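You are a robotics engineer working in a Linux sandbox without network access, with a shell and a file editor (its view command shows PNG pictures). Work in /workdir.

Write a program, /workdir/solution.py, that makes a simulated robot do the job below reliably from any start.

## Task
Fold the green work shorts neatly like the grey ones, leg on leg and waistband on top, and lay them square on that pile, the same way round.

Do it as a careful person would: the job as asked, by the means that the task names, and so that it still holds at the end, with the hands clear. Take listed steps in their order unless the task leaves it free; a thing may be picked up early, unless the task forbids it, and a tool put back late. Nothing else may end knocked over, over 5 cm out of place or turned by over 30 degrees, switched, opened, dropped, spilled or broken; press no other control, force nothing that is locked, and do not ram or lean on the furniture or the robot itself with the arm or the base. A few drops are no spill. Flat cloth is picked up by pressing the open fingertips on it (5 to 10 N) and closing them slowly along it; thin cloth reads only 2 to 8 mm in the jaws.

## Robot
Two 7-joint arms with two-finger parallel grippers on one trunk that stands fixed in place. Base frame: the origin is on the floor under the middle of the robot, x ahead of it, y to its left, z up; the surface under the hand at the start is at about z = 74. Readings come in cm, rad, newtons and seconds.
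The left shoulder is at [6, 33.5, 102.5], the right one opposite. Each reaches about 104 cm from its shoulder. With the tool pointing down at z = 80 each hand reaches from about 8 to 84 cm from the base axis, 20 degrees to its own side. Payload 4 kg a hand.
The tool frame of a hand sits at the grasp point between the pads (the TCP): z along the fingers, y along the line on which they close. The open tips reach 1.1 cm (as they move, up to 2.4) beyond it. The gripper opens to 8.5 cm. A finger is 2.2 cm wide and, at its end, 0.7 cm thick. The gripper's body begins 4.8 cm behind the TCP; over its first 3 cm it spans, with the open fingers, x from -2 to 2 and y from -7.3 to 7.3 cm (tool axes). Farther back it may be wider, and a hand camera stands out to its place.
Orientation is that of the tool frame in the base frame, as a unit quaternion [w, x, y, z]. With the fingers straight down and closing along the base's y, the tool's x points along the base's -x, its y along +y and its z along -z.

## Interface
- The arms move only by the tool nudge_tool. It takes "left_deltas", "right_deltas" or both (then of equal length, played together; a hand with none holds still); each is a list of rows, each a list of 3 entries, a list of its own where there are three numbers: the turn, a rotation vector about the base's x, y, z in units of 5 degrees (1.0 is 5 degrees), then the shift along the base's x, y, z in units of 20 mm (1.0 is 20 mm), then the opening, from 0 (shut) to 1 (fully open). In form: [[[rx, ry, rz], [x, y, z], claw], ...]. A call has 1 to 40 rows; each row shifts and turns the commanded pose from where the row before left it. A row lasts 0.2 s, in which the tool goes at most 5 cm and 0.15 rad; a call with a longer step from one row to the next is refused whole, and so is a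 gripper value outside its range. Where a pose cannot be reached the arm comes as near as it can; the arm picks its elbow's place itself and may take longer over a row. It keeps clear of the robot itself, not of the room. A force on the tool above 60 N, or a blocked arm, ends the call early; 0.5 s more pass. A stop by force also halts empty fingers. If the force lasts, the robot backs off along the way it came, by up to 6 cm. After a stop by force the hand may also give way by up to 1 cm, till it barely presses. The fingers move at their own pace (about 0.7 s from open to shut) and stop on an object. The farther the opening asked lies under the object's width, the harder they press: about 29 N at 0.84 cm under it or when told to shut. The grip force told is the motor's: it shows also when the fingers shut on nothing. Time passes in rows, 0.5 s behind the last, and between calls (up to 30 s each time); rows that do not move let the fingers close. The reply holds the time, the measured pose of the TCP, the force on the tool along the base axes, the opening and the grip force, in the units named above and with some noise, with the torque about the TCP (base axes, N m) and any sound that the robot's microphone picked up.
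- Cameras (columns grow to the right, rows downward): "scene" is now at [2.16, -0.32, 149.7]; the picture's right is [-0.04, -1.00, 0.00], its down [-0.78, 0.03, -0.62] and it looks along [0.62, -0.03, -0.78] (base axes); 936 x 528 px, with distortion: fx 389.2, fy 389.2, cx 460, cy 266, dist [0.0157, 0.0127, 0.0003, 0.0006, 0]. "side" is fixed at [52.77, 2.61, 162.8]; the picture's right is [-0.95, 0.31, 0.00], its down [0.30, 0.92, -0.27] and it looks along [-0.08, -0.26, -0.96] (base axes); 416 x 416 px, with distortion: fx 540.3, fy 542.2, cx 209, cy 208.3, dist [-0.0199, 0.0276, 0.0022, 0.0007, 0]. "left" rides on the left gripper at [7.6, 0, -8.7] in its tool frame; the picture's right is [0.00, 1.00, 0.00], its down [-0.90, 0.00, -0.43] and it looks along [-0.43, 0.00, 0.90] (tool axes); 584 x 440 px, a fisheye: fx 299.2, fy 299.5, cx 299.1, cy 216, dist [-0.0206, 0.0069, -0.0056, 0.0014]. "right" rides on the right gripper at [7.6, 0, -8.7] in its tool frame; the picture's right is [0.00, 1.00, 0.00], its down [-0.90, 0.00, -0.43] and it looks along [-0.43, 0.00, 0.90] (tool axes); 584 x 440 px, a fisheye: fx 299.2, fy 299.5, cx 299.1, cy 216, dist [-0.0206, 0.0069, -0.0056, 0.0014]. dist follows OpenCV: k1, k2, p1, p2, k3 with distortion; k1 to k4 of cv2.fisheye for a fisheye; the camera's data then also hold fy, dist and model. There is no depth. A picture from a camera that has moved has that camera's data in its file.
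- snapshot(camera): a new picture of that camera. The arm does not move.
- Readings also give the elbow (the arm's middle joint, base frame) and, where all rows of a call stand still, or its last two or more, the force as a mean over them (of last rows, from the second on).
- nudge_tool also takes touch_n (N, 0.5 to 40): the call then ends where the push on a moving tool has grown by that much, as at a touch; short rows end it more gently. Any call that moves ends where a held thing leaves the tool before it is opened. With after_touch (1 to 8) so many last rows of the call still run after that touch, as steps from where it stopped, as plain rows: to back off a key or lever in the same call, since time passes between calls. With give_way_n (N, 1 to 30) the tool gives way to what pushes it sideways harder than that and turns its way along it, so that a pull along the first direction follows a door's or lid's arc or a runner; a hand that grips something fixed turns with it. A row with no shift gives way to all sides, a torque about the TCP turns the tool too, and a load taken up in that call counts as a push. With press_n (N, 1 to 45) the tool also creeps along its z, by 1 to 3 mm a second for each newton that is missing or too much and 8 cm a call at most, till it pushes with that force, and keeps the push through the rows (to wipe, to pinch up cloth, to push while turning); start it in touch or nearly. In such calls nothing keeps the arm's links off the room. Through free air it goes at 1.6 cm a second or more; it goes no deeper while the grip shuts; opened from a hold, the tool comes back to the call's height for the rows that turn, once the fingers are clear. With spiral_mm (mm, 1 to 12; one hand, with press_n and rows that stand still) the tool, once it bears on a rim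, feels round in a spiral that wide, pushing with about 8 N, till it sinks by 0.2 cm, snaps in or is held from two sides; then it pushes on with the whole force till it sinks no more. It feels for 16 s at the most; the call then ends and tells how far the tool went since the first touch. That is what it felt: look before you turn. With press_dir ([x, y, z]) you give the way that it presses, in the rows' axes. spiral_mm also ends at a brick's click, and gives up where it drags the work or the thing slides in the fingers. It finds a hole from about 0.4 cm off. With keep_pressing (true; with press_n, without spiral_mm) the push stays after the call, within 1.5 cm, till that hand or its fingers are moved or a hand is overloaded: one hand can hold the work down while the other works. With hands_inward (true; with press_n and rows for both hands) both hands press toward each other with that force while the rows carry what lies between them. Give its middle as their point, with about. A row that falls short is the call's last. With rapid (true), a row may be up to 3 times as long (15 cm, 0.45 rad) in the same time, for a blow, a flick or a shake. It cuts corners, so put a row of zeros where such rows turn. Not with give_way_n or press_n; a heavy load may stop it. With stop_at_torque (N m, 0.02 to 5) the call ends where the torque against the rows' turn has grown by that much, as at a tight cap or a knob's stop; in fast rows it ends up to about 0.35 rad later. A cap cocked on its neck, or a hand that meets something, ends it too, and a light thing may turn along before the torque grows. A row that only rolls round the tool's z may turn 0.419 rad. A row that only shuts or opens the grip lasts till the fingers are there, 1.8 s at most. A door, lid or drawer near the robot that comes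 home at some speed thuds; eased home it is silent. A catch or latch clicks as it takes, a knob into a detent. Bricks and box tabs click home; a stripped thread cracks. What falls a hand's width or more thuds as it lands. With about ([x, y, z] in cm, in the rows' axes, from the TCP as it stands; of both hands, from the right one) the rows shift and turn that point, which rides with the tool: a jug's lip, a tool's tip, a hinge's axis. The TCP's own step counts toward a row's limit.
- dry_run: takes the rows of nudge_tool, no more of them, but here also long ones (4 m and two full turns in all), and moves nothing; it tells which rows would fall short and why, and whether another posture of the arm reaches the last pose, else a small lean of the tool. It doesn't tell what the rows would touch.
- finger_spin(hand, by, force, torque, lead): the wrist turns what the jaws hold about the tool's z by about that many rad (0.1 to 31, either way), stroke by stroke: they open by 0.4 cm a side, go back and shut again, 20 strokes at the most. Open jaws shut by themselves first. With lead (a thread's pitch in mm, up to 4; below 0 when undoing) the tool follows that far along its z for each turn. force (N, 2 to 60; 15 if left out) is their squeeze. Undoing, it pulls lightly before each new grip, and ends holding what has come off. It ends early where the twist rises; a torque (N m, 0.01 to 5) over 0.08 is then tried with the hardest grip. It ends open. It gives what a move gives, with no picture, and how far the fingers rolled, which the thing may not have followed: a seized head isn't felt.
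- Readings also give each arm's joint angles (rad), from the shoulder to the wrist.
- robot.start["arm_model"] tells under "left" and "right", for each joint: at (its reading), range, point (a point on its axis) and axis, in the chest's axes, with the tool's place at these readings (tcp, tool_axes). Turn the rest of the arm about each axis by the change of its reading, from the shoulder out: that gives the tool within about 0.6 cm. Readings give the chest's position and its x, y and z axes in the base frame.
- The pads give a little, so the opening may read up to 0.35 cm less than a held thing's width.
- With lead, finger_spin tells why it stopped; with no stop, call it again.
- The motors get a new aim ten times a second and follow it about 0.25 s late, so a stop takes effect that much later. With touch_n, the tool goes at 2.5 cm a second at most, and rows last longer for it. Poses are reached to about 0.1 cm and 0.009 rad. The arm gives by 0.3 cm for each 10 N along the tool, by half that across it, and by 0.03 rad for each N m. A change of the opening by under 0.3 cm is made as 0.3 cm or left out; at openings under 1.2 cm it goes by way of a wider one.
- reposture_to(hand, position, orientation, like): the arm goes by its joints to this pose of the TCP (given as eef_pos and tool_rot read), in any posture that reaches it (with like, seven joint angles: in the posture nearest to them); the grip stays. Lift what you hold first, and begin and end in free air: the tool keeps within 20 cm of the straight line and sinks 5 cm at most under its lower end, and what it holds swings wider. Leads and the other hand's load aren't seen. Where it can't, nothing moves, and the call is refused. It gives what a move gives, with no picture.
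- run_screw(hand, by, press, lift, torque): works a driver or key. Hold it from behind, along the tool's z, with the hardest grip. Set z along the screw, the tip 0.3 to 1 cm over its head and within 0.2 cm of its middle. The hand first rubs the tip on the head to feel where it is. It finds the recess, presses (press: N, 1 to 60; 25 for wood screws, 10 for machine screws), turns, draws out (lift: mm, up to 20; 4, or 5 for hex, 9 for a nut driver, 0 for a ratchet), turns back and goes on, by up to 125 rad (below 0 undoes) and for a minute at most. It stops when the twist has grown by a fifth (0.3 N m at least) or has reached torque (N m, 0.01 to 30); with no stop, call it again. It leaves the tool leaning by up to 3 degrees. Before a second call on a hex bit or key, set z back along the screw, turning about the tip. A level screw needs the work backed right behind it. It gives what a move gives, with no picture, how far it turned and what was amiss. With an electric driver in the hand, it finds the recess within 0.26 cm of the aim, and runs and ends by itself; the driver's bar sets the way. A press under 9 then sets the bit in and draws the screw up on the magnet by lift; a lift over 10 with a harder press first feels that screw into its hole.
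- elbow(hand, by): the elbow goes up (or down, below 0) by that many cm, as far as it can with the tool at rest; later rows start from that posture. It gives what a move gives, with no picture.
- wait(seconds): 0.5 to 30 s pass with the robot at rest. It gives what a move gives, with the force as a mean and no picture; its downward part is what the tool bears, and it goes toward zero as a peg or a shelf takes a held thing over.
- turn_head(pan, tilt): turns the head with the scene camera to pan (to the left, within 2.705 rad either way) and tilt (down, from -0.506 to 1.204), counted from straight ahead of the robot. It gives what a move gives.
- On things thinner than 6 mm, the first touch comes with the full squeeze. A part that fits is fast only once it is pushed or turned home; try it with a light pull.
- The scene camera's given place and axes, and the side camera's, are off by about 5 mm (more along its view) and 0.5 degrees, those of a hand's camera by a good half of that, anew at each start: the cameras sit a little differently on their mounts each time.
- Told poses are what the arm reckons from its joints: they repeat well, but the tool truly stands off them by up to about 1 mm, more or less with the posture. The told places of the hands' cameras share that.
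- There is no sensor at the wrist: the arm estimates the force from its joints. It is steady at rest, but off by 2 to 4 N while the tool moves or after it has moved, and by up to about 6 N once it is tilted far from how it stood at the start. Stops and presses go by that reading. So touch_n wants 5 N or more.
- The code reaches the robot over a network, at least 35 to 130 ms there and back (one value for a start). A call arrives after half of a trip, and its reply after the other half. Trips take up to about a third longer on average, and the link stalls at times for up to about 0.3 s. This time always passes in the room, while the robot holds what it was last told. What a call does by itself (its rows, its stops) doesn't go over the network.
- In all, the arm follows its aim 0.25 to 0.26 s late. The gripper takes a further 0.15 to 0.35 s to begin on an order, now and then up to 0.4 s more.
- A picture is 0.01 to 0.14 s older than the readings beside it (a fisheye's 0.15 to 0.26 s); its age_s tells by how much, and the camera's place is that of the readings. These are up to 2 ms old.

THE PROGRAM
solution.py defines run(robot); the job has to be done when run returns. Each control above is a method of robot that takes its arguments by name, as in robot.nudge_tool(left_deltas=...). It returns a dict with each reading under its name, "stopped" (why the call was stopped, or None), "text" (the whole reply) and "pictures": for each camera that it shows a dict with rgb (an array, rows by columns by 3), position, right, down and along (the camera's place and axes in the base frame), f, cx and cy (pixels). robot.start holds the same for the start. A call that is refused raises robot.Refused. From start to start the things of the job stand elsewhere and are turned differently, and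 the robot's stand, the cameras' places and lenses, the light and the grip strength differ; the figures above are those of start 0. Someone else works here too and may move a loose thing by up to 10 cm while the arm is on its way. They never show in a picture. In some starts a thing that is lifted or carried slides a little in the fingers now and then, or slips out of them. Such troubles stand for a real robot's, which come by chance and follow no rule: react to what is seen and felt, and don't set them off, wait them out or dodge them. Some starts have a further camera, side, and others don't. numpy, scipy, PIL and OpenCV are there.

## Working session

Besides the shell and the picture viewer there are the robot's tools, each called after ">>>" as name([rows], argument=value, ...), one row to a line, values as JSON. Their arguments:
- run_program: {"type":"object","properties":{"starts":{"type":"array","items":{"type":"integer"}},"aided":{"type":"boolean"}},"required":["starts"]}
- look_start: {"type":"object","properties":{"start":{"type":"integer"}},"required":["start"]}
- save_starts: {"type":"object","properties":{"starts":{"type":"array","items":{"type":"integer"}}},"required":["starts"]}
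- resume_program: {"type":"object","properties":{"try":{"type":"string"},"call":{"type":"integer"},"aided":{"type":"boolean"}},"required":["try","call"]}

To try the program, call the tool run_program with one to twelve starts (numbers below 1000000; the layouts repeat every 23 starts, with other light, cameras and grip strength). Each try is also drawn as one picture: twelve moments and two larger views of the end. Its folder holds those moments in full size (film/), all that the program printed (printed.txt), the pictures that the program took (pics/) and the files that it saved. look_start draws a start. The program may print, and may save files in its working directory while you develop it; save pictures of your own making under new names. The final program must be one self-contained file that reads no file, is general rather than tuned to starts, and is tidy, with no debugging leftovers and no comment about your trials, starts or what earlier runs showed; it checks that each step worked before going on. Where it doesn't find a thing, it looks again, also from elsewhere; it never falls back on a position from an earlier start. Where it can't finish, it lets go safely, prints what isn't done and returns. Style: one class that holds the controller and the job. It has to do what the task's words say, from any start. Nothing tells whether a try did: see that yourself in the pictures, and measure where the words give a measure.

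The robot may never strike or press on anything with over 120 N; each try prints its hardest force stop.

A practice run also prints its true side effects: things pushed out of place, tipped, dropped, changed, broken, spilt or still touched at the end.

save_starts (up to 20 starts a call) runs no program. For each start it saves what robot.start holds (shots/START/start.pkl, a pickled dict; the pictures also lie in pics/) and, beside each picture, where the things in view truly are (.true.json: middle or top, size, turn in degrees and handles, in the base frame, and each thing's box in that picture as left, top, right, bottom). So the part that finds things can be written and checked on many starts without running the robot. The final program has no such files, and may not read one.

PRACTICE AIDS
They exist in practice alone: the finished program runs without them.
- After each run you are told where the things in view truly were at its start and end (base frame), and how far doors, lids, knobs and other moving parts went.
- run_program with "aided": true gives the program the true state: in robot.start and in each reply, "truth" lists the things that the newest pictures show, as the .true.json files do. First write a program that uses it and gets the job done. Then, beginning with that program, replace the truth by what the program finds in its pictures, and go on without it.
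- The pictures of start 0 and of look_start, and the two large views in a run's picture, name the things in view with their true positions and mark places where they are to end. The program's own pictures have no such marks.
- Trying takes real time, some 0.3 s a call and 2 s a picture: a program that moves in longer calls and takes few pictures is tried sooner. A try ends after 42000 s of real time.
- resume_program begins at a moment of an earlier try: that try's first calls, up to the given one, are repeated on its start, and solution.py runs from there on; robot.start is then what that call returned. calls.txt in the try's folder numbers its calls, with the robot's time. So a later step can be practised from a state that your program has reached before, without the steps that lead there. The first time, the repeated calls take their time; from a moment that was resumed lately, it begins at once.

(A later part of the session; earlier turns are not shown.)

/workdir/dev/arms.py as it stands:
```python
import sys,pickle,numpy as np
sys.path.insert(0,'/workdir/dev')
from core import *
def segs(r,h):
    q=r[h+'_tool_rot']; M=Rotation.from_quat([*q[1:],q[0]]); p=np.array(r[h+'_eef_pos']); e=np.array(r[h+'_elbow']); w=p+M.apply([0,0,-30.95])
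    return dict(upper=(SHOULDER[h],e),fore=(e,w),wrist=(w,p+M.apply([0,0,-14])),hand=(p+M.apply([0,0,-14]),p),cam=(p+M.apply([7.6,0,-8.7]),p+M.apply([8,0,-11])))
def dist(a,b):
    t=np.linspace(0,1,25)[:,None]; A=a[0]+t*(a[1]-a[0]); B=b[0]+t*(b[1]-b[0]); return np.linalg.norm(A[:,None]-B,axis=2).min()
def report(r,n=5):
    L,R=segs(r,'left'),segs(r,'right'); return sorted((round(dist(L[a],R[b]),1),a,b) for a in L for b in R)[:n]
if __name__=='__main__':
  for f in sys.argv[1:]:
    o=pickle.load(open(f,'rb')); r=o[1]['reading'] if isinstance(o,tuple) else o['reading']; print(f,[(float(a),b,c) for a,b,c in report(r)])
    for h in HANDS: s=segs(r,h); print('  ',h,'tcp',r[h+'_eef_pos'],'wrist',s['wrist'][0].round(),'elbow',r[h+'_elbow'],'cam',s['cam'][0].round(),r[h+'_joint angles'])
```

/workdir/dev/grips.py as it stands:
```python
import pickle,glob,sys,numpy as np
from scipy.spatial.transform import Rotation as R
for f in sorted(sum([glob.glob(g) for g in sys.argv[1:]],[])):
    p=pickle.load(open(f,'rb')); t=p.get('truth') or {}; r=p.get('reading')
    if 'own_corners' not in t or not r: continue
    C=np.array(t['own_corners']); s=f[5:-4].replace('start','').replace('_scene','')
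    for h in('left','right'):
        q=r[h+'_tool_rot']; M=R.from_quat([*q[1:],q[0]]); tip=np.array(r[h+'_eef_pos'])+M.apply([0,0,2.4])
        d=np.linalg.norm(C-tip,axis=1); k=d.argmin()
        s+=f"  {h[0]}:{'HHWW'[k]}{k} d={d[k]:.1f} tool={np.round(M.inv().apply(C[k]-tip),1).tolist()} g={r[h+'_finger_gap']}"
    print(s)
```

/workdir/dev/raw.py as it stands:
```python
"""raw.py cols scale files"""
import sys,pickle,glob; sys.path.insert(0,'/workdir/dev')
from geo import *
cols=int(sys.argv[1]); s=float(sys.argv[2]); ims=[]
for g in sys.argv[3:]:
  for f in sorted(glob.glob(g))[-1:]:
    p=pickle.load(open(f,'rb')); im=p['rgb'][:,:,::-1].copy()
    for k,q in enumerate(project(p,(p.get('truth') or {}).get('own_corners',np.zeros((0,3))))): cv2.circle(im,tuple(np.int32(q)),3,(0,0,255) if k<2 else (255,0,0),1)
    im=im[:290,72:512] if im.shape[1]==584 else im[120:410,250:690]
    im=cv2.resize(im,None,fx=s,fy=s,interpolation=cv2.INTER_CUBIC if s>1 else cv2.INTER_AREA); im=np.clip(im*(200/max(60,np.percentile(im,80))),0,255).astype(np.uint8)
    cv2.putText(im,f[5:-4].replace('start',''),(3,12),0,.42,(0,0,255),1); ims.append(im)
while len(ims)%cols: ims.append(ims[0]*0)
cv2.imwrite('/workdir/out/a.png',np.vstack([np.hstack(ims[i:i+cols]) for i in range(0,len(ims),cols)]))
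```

```bash
cd /workdir && sed -n '/== take_middle/,$p' runs/064_start2/log.txt | cut -c1-260 | head -24; for s in 22 19 9; do sed -n '/== take_middle/,/# parcel/p' runs/064_start$s/log.txt | cut -c1-200; done; python dev/arms.py runs/064_start2/ck116.pkl runs/064_start2/ck117.pkl runs/064_start2/ck120.pkl; python dev/raw.py 4 0.88 runs/064_start{0,3,4,6,7,9,18,22}/'p*_check_pile.pkl'
```

```text
== take_middle at call 111 t=238
   # middle -50.0 50.0 18.3
  112 t=241/3576  r [63.7, -24.2, 82.4] F[0, 2, 0] g8.05  
  113 t=246/3585  l [40.6, -31.1, 82.7] F[0, 1, 0] g7.99  
  114 t=248/3602  l [40.9, -31.0, 76.6] F[2, -1, 0] g7.99 r [63.7, -24.2, 76.3] F[0, -1, 0] g8.05  
  115 t=250/3619 P l [40.9, -31.0, 76.0] F[1, 0, 5] g8.05 r [63.8, -24.2, 75.7] F[-2, 0, 7] g8.12  
  116 t=253/3678 P l [41.4, -30.9, 76.6] F[0, 0, -5] g0.49 r [63.8, -24.2, 76.9] F[-4, 2, 11] g0.69  
== lay_on_pile at call 116 t=253
   # swing 0 [3.5, -2.8]
  117 t=253/3692  l [41.6, -30.6, 76.8] F[8, -1, 5] g0.43 r [63.7, -24.2, 77.0] F[2, 0, 2] g0.69 stopped in row 1 (left hand): the force on the tool passed its limit at 205 N (the readings are from after the stop); the commanded pose is now the me 
!! FAIL a move fell 3 cm short (stopped in row 1 (left hand): the force on the tool passed its limit at 205 N (the readings are from after the stop); the commanded pose is now the measured one)
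== recover at call 117 t=253
== take_lowest at call 117 t=253
  118 t=256/3727  l [41.6, -31.1, 77.2] F[0, 0, -1] g4.95  
  119 t=258/3760  l [42.7, -31.3, 87.5] F[-1, 1, 0] g4.95  left hand out of reach, approached as far as the arm can: row 6 (row 6: the arm would meet the other arm; short by 2.1 cm and 0.122 rad) 
  120 t=259/3771  l [42.7, -31.3, 87.6] F[0, 0, 0] g4.95  left hand out of reach, approached as far as the arm can: row 1 (row 1: the arm would meet the other arm; short by 1.4 cm and 0.052 rad) 
!! FAIL a move fell 48 cm short (None)
== recover at call 120 t=259
  121 t=260/3782  l [42.7, -31.3, 87.5] F[0, 0, 0] g4.95  
== take_lowest at call 121 t=260
  122 t=261/3796  l [42.7, -31.3, 87.5] F[0, 0, 0] g4.95  left hand out of reach, approached as far as the arm can: row 1 (row 1: the arm would meet the other arm; short by 1.4 cm and 0.07 rad) 
!! FAIL a move fell 48 cm short (None)
== recover at call 122 t=261
  123 t=262/3807  l [42.7, -31.3, 87.5] F[0, 0, 0] g4.95  
== take_middle at call 75 t=148
   # middle -50.0 50.0 19.9
  76 t=150/2302  r [64.7, -25.2, 82.3] F[0, 0, 0] g8.0  
  77 t=158/2314  l [41.4, -30.5, 82.8] F[0, -1, -1] g8.07  
  78 t=160/2340  l [41.2, -30.6, 76.6] F[0, -2, -1] g8.07 r [64.6, -25.2, 76.3] F[1, 0, 1] g8.0  
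  79 t=161/2371 P l [41.2, -30.7, 75.9] F[-1, 0, 4] g8.15 r [64.6, -25.2, 75.6] F[0, -1, 5] g8.07  
  80 t=167/2567 P l [41.7, -30.6, 76.6] F[3, 0, 8] g0.65 r [64.7, -25.3, 76.8] F[1, -3, 8] g0.88  
== lay_on_pile at call 80 t=167
   # swing 8 [3.5, -2.8]
  81 t=170/2678  l [41.8, -30.1, 77.8] F[1, 0, -1] g0.47 r [63.7, -25.4, 78.9] F[2, 0, 0] g0.68  
  82 t=176/2884  l [60.3, -54.2, 103.9] F[-2, -3, -3] g0.45 r [63.2, -77.0, 107.2] F[1, 1, -2] g0.6  
  83 t=178/2919   
  84 snap p21 scene [[68.2, -82.5, 84.9], [61.8, -84.2, 88.0], [68.0, -68.4, 83.5], [63.8, -70.3, 81.8]] 107.6
   # parcel 24.0 562.8
== take_middle at call 142 t=316
   # middle -40.0 50.0 18.5
  143 t=319/4304  r [60.8, -29.4, 82.2] F[-2, -1, 1] g8.04  
  144 t=325/4317  l [36.8, -31.4, 82.7] F[0, -1, 1] g8.0  
  145 t=326/4324  l [36.7, -31.4, 76.6] F[0, -2, 1] g8.0 r [60.8, -29.3, 76.3] F[-2, -1, 1] g8.04  
  146 t=328/4345 P l [36.7, -31.4, 76.0] F[0, -1, 3] g8.0 r [60.8, -29.3, 75.7] F[-3, -2, 5] g8.08  
  147 t=331/4430 P l [37.1, -31.2, 76.6] F[3, 1, 8] g0.44 r [60.9, -29.5, 76.8] F[-2, -3, 9] g0.76  
== lay_on_pile at call 147 t=331
END
== take_middle at call 73 t=141
   # middle -30.0 50.0 19.8
  74 t=143/2158  r [68.7, 2.6, 82.5] F[-2, 1, 0] g7.99  
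  75 t=150/2168  l [46.5, -6.9, 82.7] F[0, 0, -1] g7.99  
  76 t=152/2197  l [46.4, -6.8, 76.6] F[0, 0, 0] g7.99 r [68.8, 2.5, 76.4] F[0, 0, -1] g7.99  
  77 t=153/2233 P l [46.4, -6.7, 76.0] F[-2, 1, 7] g8.09 r [68.8, 2.5, 75.7] F[-4, 0, 7] g8.04  
  78 t=156/2343 P l [46.7, -6.5, 76.8] F[1, 2, 7] g0.36 r [68.9, 2.6, 76.9] F[-3, -2, 9] g0.65  
== lay_on_pile at call 78 t=156
   # swing 0 [3.5, -2.8]
  79 t=158/2407  l [47.0, -5.6, 78.0] F[0, -2, -3] g0.31 r [67.9, 2.1, 78.8] F[-3, -1, -2] g0.65  
  80 t=164/2580  l [75.6, -27.4, 106.3] F[0, -2, -2] g0.31 r [81.1, -49.4, 107.0] F[-2, 1, 0] g0.65  
  81 t=165/2617   
  82 snap p20 scene [[86.3, -53.5, 84.7], [83.5, -55.6, 87.7], [84.3, -39.9, 82.8], [80.5, -41.3, 82.3]] 107.2
   # parcel 24.0 627.2
runs/064_start2/ck116.pkl [(17.8, 'fore', 'upper'), (19.1, 'wrist', 'upper'), (23.4, 'hand', 'hand'), (24.8, 'cam', 'hand'), (24.9, 'cam', 'wrist')]
   left tcp [41.36, -30.87, 76.6] wrist [ 20. -19.  96.] elbow [1.3, -6.1, 117.43] cam [ 40. -30.  88.] [1.709, 1.199, 0.745, 1.511, 1.199, 0.065, -2.238]
   right tcp [63.75, -24.23, 76.9] wrist [ 64. -24. 108.] elbow [39.5, -27.91, 127.39] cam [ 71. -22.  86.] [0.166, 0.935, 0.04, 1.311, -0.049, 0.899, 0.229]
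runs/064_start2/ck117.pkl [(17.7, 'fore', 'upper'), (18.8, 'wrist', 'upper'), (23.0, 'hand', 'hand'), (24.4, 'cam', 'hand'), (24.5, 'cam', 'wrist')]
   left tcp [41.58, -30.58, 76.83] wrist [ 21. -19.  97.] elbow [3.28, -5.59, 119.11] cam [ 40. -30.  88.] [1.658, 1.155, 0.658, 1.506, 1.211, 0.12, -2.178]
   right tcp [63.69, -24.22, 77.01] wrist [ 64. -24. 108.] elbow [39.4, -27.9, 127.6] cam [ 71. -22.  86.] [0.166, 0.932, 0.04, 1.311, -0.049, 0.902, 0.229]
runs/064_start2/ck120.pkl [(8.1, 'fore', 'upper'), (8.1, 'wrist', 'upper'), (11.0, 'fore', 'fore'), (11.0, 'wrist', 'fore'), (17.9, 'cam', 'fore')]
   left tcp [42.66, -31.27, 87.55] wrist [ 36. -24. 117.] elbow [29.4, 5.71, 124.3] cam [ 47. -33.  98.] [0.881, 1.033, -0.574, 0.897, 0.682, 1.051, -0.876]
   right tcp [63.68, -24.27, 76.96] wrist [ 64. -24. 108.] elbow [39.49, -27.91, 127.49] cam [ 71. -22.  86.] [0.166, 0.934, 0.04, 1.311, -0.049, 0.901, 0.229]
```

View /workdir/out/a.png

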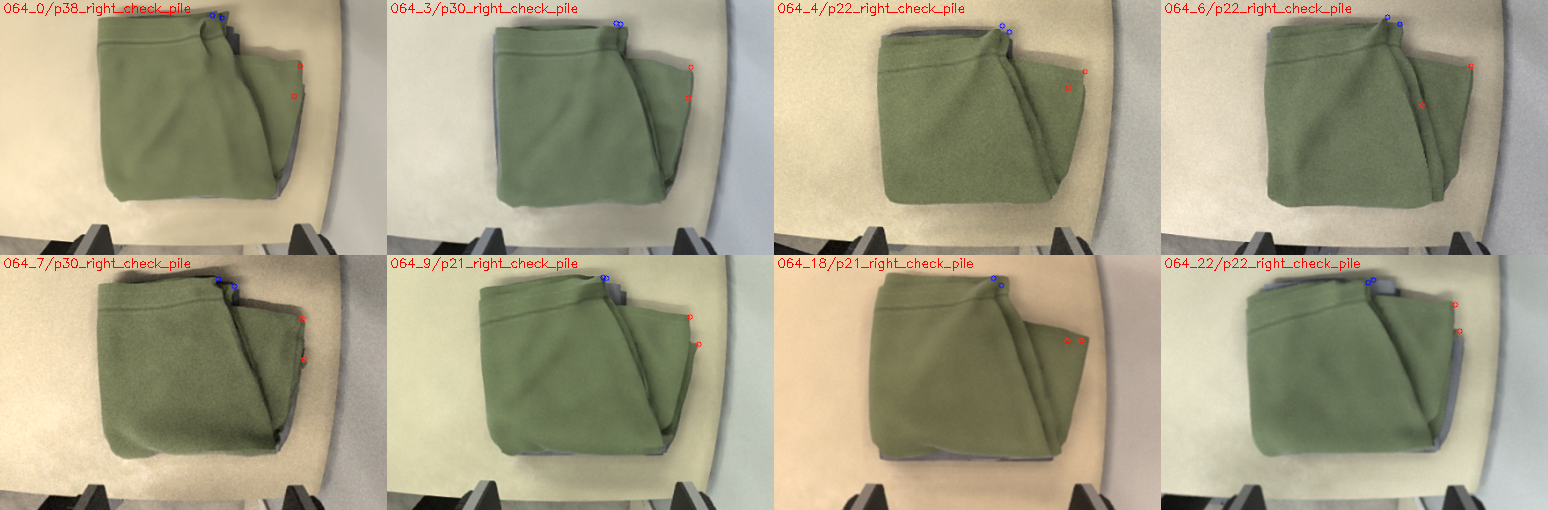

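```bash
cd /workdir && f() { ls runs/064_start$1/p*_$2.pkl | sed -n ${3}p; }; python dev/raw.py 4 0.88 $(f 2 right_fold_legs 1) $(f 3 right_fold_legs 1) $(f 19 right_fold_legs 1) $(f 19 right_fold_legs 4) $(f 19 right_fold_legs 6) $(f 18 right_fold_legs 1) $(f 18 right_check_legs 2) $(f 3 right_check_legs 2); sed -n '/== stretch at call 60/,+4p' runs/064_start0/log.txt | cut -c1-330; python dev/arms.py runs/064_start0/ck60.pkl runs/064_start0/ck62.pkl runs/064_start22/ck80.pkl runs/064_start19/ck147.pkl runs/064_start9/ck78.pkl;  sed -n '/== turn_over at call 82/,+9p' runs/064_start5/log.txt | cut -c1-250
```

```text
== stretch at call 60 t=112
  61 t=113/1877  l [46.4, 14.5, 89.5] F[-1, 1, 0] g0.33 r [68.3, 18.5, 80.1] F[-1, 0, -1] g0.36  
  62 t=118/2027  l [66.5, 12.4, 136.6] F[-4, -6, -1] g0.33 r [69.7, -20.1, 137.2] F[-1, 8, -2] g0.36 stopped in row 22 (right hand): the arm was blocked; the commanded pose is now the measured one 
!! FAIL a move fell 8 cm short (stopped in row 22 (right hand): the arm was blocked; the commanded pose is now the measured one)
== recover at call 62 t=118
runs/064_start0/ck60.pkl [(9.5, 'wrist', 'fore'), (11.6, 'cam', 'wrist'), (11.7, 'wrist', 'wrist'), (12.3, 'hand', 'fore'), (12.9, 'fore', 'fore')]
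   left tcp [46.36, 14.51, 85.49] wrist [ 46.  14. 116.] elbow [24.3, 20.1, 138.1] cam [51. 21. 94.] [0.639, 0.555, 0.307, 1.806, -0.218, 0.812, -1.199]
   right tcp [68.42, 18.66, 76.99] wrist [ 58.  14. 106.] elbow [39.6, -10.11, 113.5] cam [72. 20. 88.] [0.613, 1.312, -0.52, 0.592, 0.733, 0.988, -0.597]
runs/064_start0/ck62.pkl [(32.7, 'hand', 'hand'), (38.1, 'hand', 'wrist'), (39.1, 'wrist', 'hand'), (40.1, 'wrist', 'wrist'), (42.0, 'cam', 'hand')]
   left tcp [66.49, 12.41, 136.63] wrist [ 47.  21. 159.] elbow [21.6, 26.71, 141.01] cam [ 65.  21. 144.] [0.421, 0.407, 0.335, 0.569, -0.298, 1.426, -1.15]
   right tcp [69.73, -20.11, 137.2] wrist [ 49. -28. 159.] elbow [23.8, -34.11, 140.61] cam [ 66. -30. 142.] [-0.031, 0.442, -0.382, 0.543, 0.07, 1.375, -1.627]
runs/064_start22/ck80.pkl [(22.0, 'fore', 'upper'), (22.0, 'wrist', 'upper'), (23.6, 'hand', 'hand'), (25.0, 'cam', 'hand'), (25.1, 'cam', 'wrist')]
   left tcp [41.74, -30.55, 76.56] wrist [ 22. -17.  96.] elbow [19.1, -1.39, 122.89] cam [ 40. -30.  88.] [1.222, 1.065, -0.082, 1.539, 1.946, 0.616, -2.431]
   right tcp [64.73, -25.29, 76.82] wrist [ 65. -25. 108.] elbow [41.91, -40.29, 123.27] cam [ 72. -23.  86.] [-0.182, 1.063, -0.667, 1.26, 0.686, 1.04, -0.291]
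runs/064_start19/ck147.pkl [(17.7, 'fore', 'upper'), (18.2, 'wrist', 'upper'), (23.9, 'hand', 'hand'), (25.5, 'cam', 'hand'), (25.7, 'cam', 'wrist')]
   left tcp [37.1, -31.2, 76.65] wrist [ 17. -19.  96.] elbow [3.69, -4.6, 121.22] cam [ 35. -30.  88.] [1.649, 1.103, 0.489, 1.559, 1.628, 0.265, -2.531]
   right tcp [60.93, -29.52, 76.79] wrist [ 61. -29. 108.] elbow [38.1, -27.21, 129.11] cam [ 69. -29.  85.] [0.195, 0.883, 0.234, 1.459, -0.239, 0.831, 0.246]
runs/064_start9/ck78.pkl [(21.9, 'fore', 'upper'), (23.8, 'wrist', 'upper'), (24.0, 'hand', 'hand'), (24.3, 'cam', 'fore'), (24.9, 'cam', 'hand')]
   left tcp [46.68, -6.5, 76.76] wrist [23. -4. 96.] elbow [8.7, -2.91, 124.38] cam [45. -6. 88.] [1.513, 1.016, 0.532, 1.99, -1.176, -0.398, 0.007]
   right tcp [68.93, 2.63, 76.86] wrist [ 67.   2. 108.] elbow [42.29, -16.2, 115.5] cam [75.  6. 86.] [0.447, 1.262, -0.284, 0.586, 0.295, 1.246, -0.18]
== turn_over at call 82 t=152
  83 t=156/2853  l [54.6, 51.2, 131.6] F[1, -4, 1] g0.36 r [75.9, 15.8, 144.6] F[-2, 3, -4] g0.32  
  84 t=162/2988  l [31.5, 37.0, 91.5] F[3, -5, 2] g0.4 r [53.8, 0.8, 101.4] F[-4, 3, 0] g0.32  
== take_seam at call 84 t=162
  85 t=164/3015  l [35.1, 39.3, 80.3] F[1, -2, 0] g0.36 r [58.2, 3.4, 80.7] F[-2, 1, 1] g0.32  
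  86 t=166/3049  l [35.0, 39.4, 80.3] F[-2, 0, 0] g5.0 r [58.0, 3.2, 80.2] F[-2, -2, 2] g5.04  
  87 t=172/3065  l [50.0, 49.9, 90.9] F[0, 0, 1] g4.61 r [74.8, 18.7, 86.4] F[1, 0, 0] g4.64  
  88 snap p22 left [[27.7, 14.1, 0.1], [53.4, 27.2, 0.1], [45.0, 30.4, 0.2], [46.9, 45.0, 4.0]] 10.1
!! FAIL the cloth is not where it was
== recover at call 88 t=172
```

View /workdir/out/a.png

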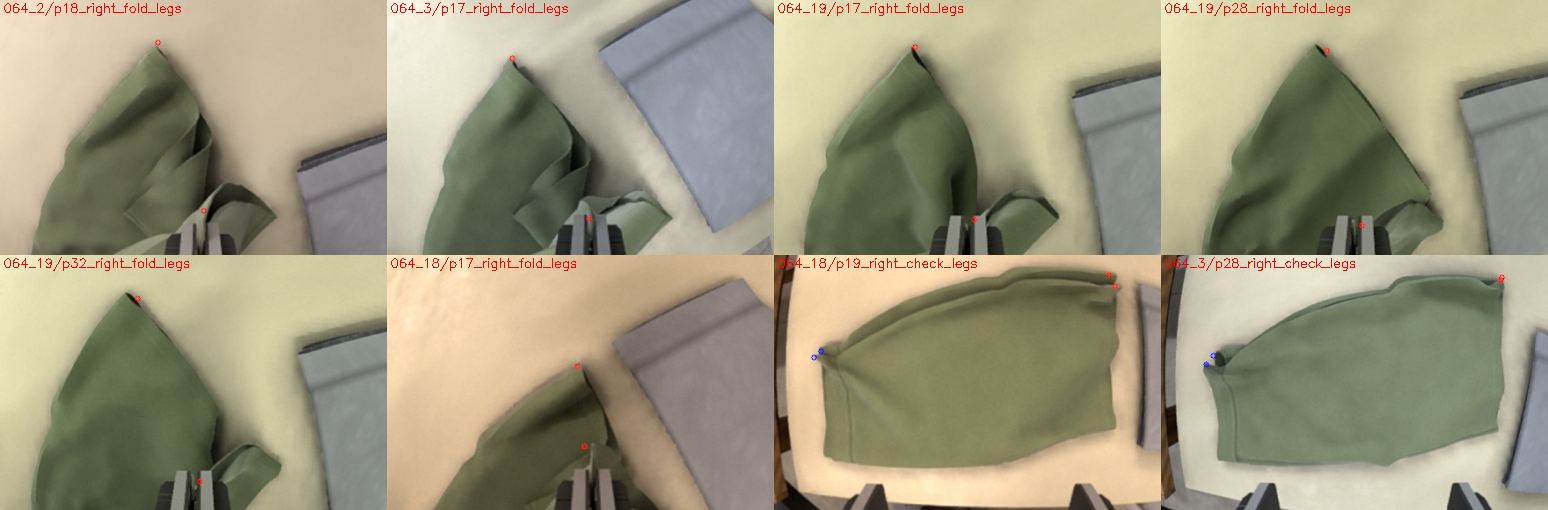

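```bash
cd /workdir && python dev/grips.py 'runs/064_start8/p*_scene_stretch.pkl' 'runs/064_start18/p[2-5]*_scene_stretch.pkl' 'runs/064_start22/p[2-5]*_scene_stretch.pkl' 'runs/064_start[057]/p*_scene_stretch.pkl' | sed -E 's/ tool=\[[^]]*\]//g; s/_stretch//'; python dev/sil.py 'runs/064_start8/p*_scene_stretch.pkl' 'runs/064_start18/p[2-5]*_scene_stretch.pkl' 'runs/064_start22/p[2-5]*_scene_stretch.pkl' 'runs/064_start[057]/p[01]*_scene_stretch.pkl'
```

```text
064_0/p13  l:W3 d=3.6 g=0.33  r:H1 d=1.7 g=0.33
064_0/p14  l:W3 d=3.7 g=0.33  r:H1 d=1.8 g=0.33
064_0/p20  l:H1 d=8.9 g=0.39  r:H0 d=0.9 g=0.33
064_0/p21  l:H1 d=9.2 g=0.39  r:H0 d=0.8 g=0.33
064_0/p25  l:W2 d=2.4 g=0.6  r:H0 d=0.8 g=0.33
064_0/p26  l:W2 d=2.4 g=0.6  r:H0 d=0.8 g=0.33
064_0/p29  l:W2 d=2.5 g=0.45  r:H1 d=0.7 g=0.33
064_18/p28  l:W2 d=14.8 g=0.48  r:H1 d=1.7 g=0.36
064_18/p33  l:W2 d=15.0 g=0.48  r:H0 d=17.4 g=0.31
064_18/p38  l:W2 d=2.0 g=0.67  r:H0 d=19.0 g=0.31
064_18/p39  l:W2 d=2.0 g=0.67  r:H0 d=19.4 g=0.31
064_22/p29  l:H0 d=0.4 g=0.33  r:W2 d=3.8 g=0.68
064_22/p36  l:W2 d=1.7 g=0.72  r:H0 d=0.8 g=0.35
064_22/p37  l:W2 d=1.7 g=0.72  r:H0 d=0.7 g=0.35
064_5/p09  l:W3 d=0.2 g=0.36  r:H1 d=1.7 g=0.36
064_5/p10  l:W3 d=0.3 g=0.36  r:H1 d=1.7 g=0.36
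064_5/p13  l:W3 d=0.4 g=0.32  r:H0 d=2.2 g=0.32
064_5/p17  l:W2 d=2.9 g=0.36  r:H0 d=2.3 g=0.32
064_5/p18  l:W2 d=2.9 g=0.36  r:H0 d=2.2 g=0.32
064_5/p21  l:W2 d=2.9 g=0.36  r:H1 d=0.8 g=0.32
064_7/p09  l:W2 d=13.2 g=0.26  r:H0 d=1.2 g=0.33
064_7/p13  l:H1 d=2.0 g=0.23  r:H0 d=1.2 g=0.26
064_7/p14  l:H1 d=2.0 g=0.23  r:H0 d=1.3 g=0.26
064_7/p17  l:W2 d=0.9 g=0.43  r:H0 d=1.2 g=0.23
064_7/p18  l:W2 d=0.8 g=0.43  r:H0 d=1.2 g=0.23
064_7/p21  l:W2 d=0.9 g=0.4  r:H1 d=0.7 g=0.33
064_8/p09  l:W2 d=12.8 g=0.28  r:H0 d=9.4 g=0.44
064_8/p15  l:H1 d=3.9 g=0.4  r:H0 d=10.1 g=0.4
064_8/p16  l:H1 d=4.1 g=0.4  r:H0 d=10.2 g=0.4
064_8/p19  l:H1 d=4.3 g=0.4  r:W3 d=2.0 g=0.52
064_8/p20  l:H1 d=4.3 g=0.4  r:W3 d=2.1 g=0.52
064_8/p27  l:W3 d=1.8 g=0.44  r:H1 d=20.7 g=0.36
064_8/p31  l:W3 d=2.1 g=1.04  r:H1 d=21.4 g=0.36
064_8/p32  l:W3 d=2.0 g=1.04  r:H1 d=21.5 g=0.36
064_8/p40  l:W3 d=3.0 g=0.16  r:H0 d=21.3 g=0.4
```

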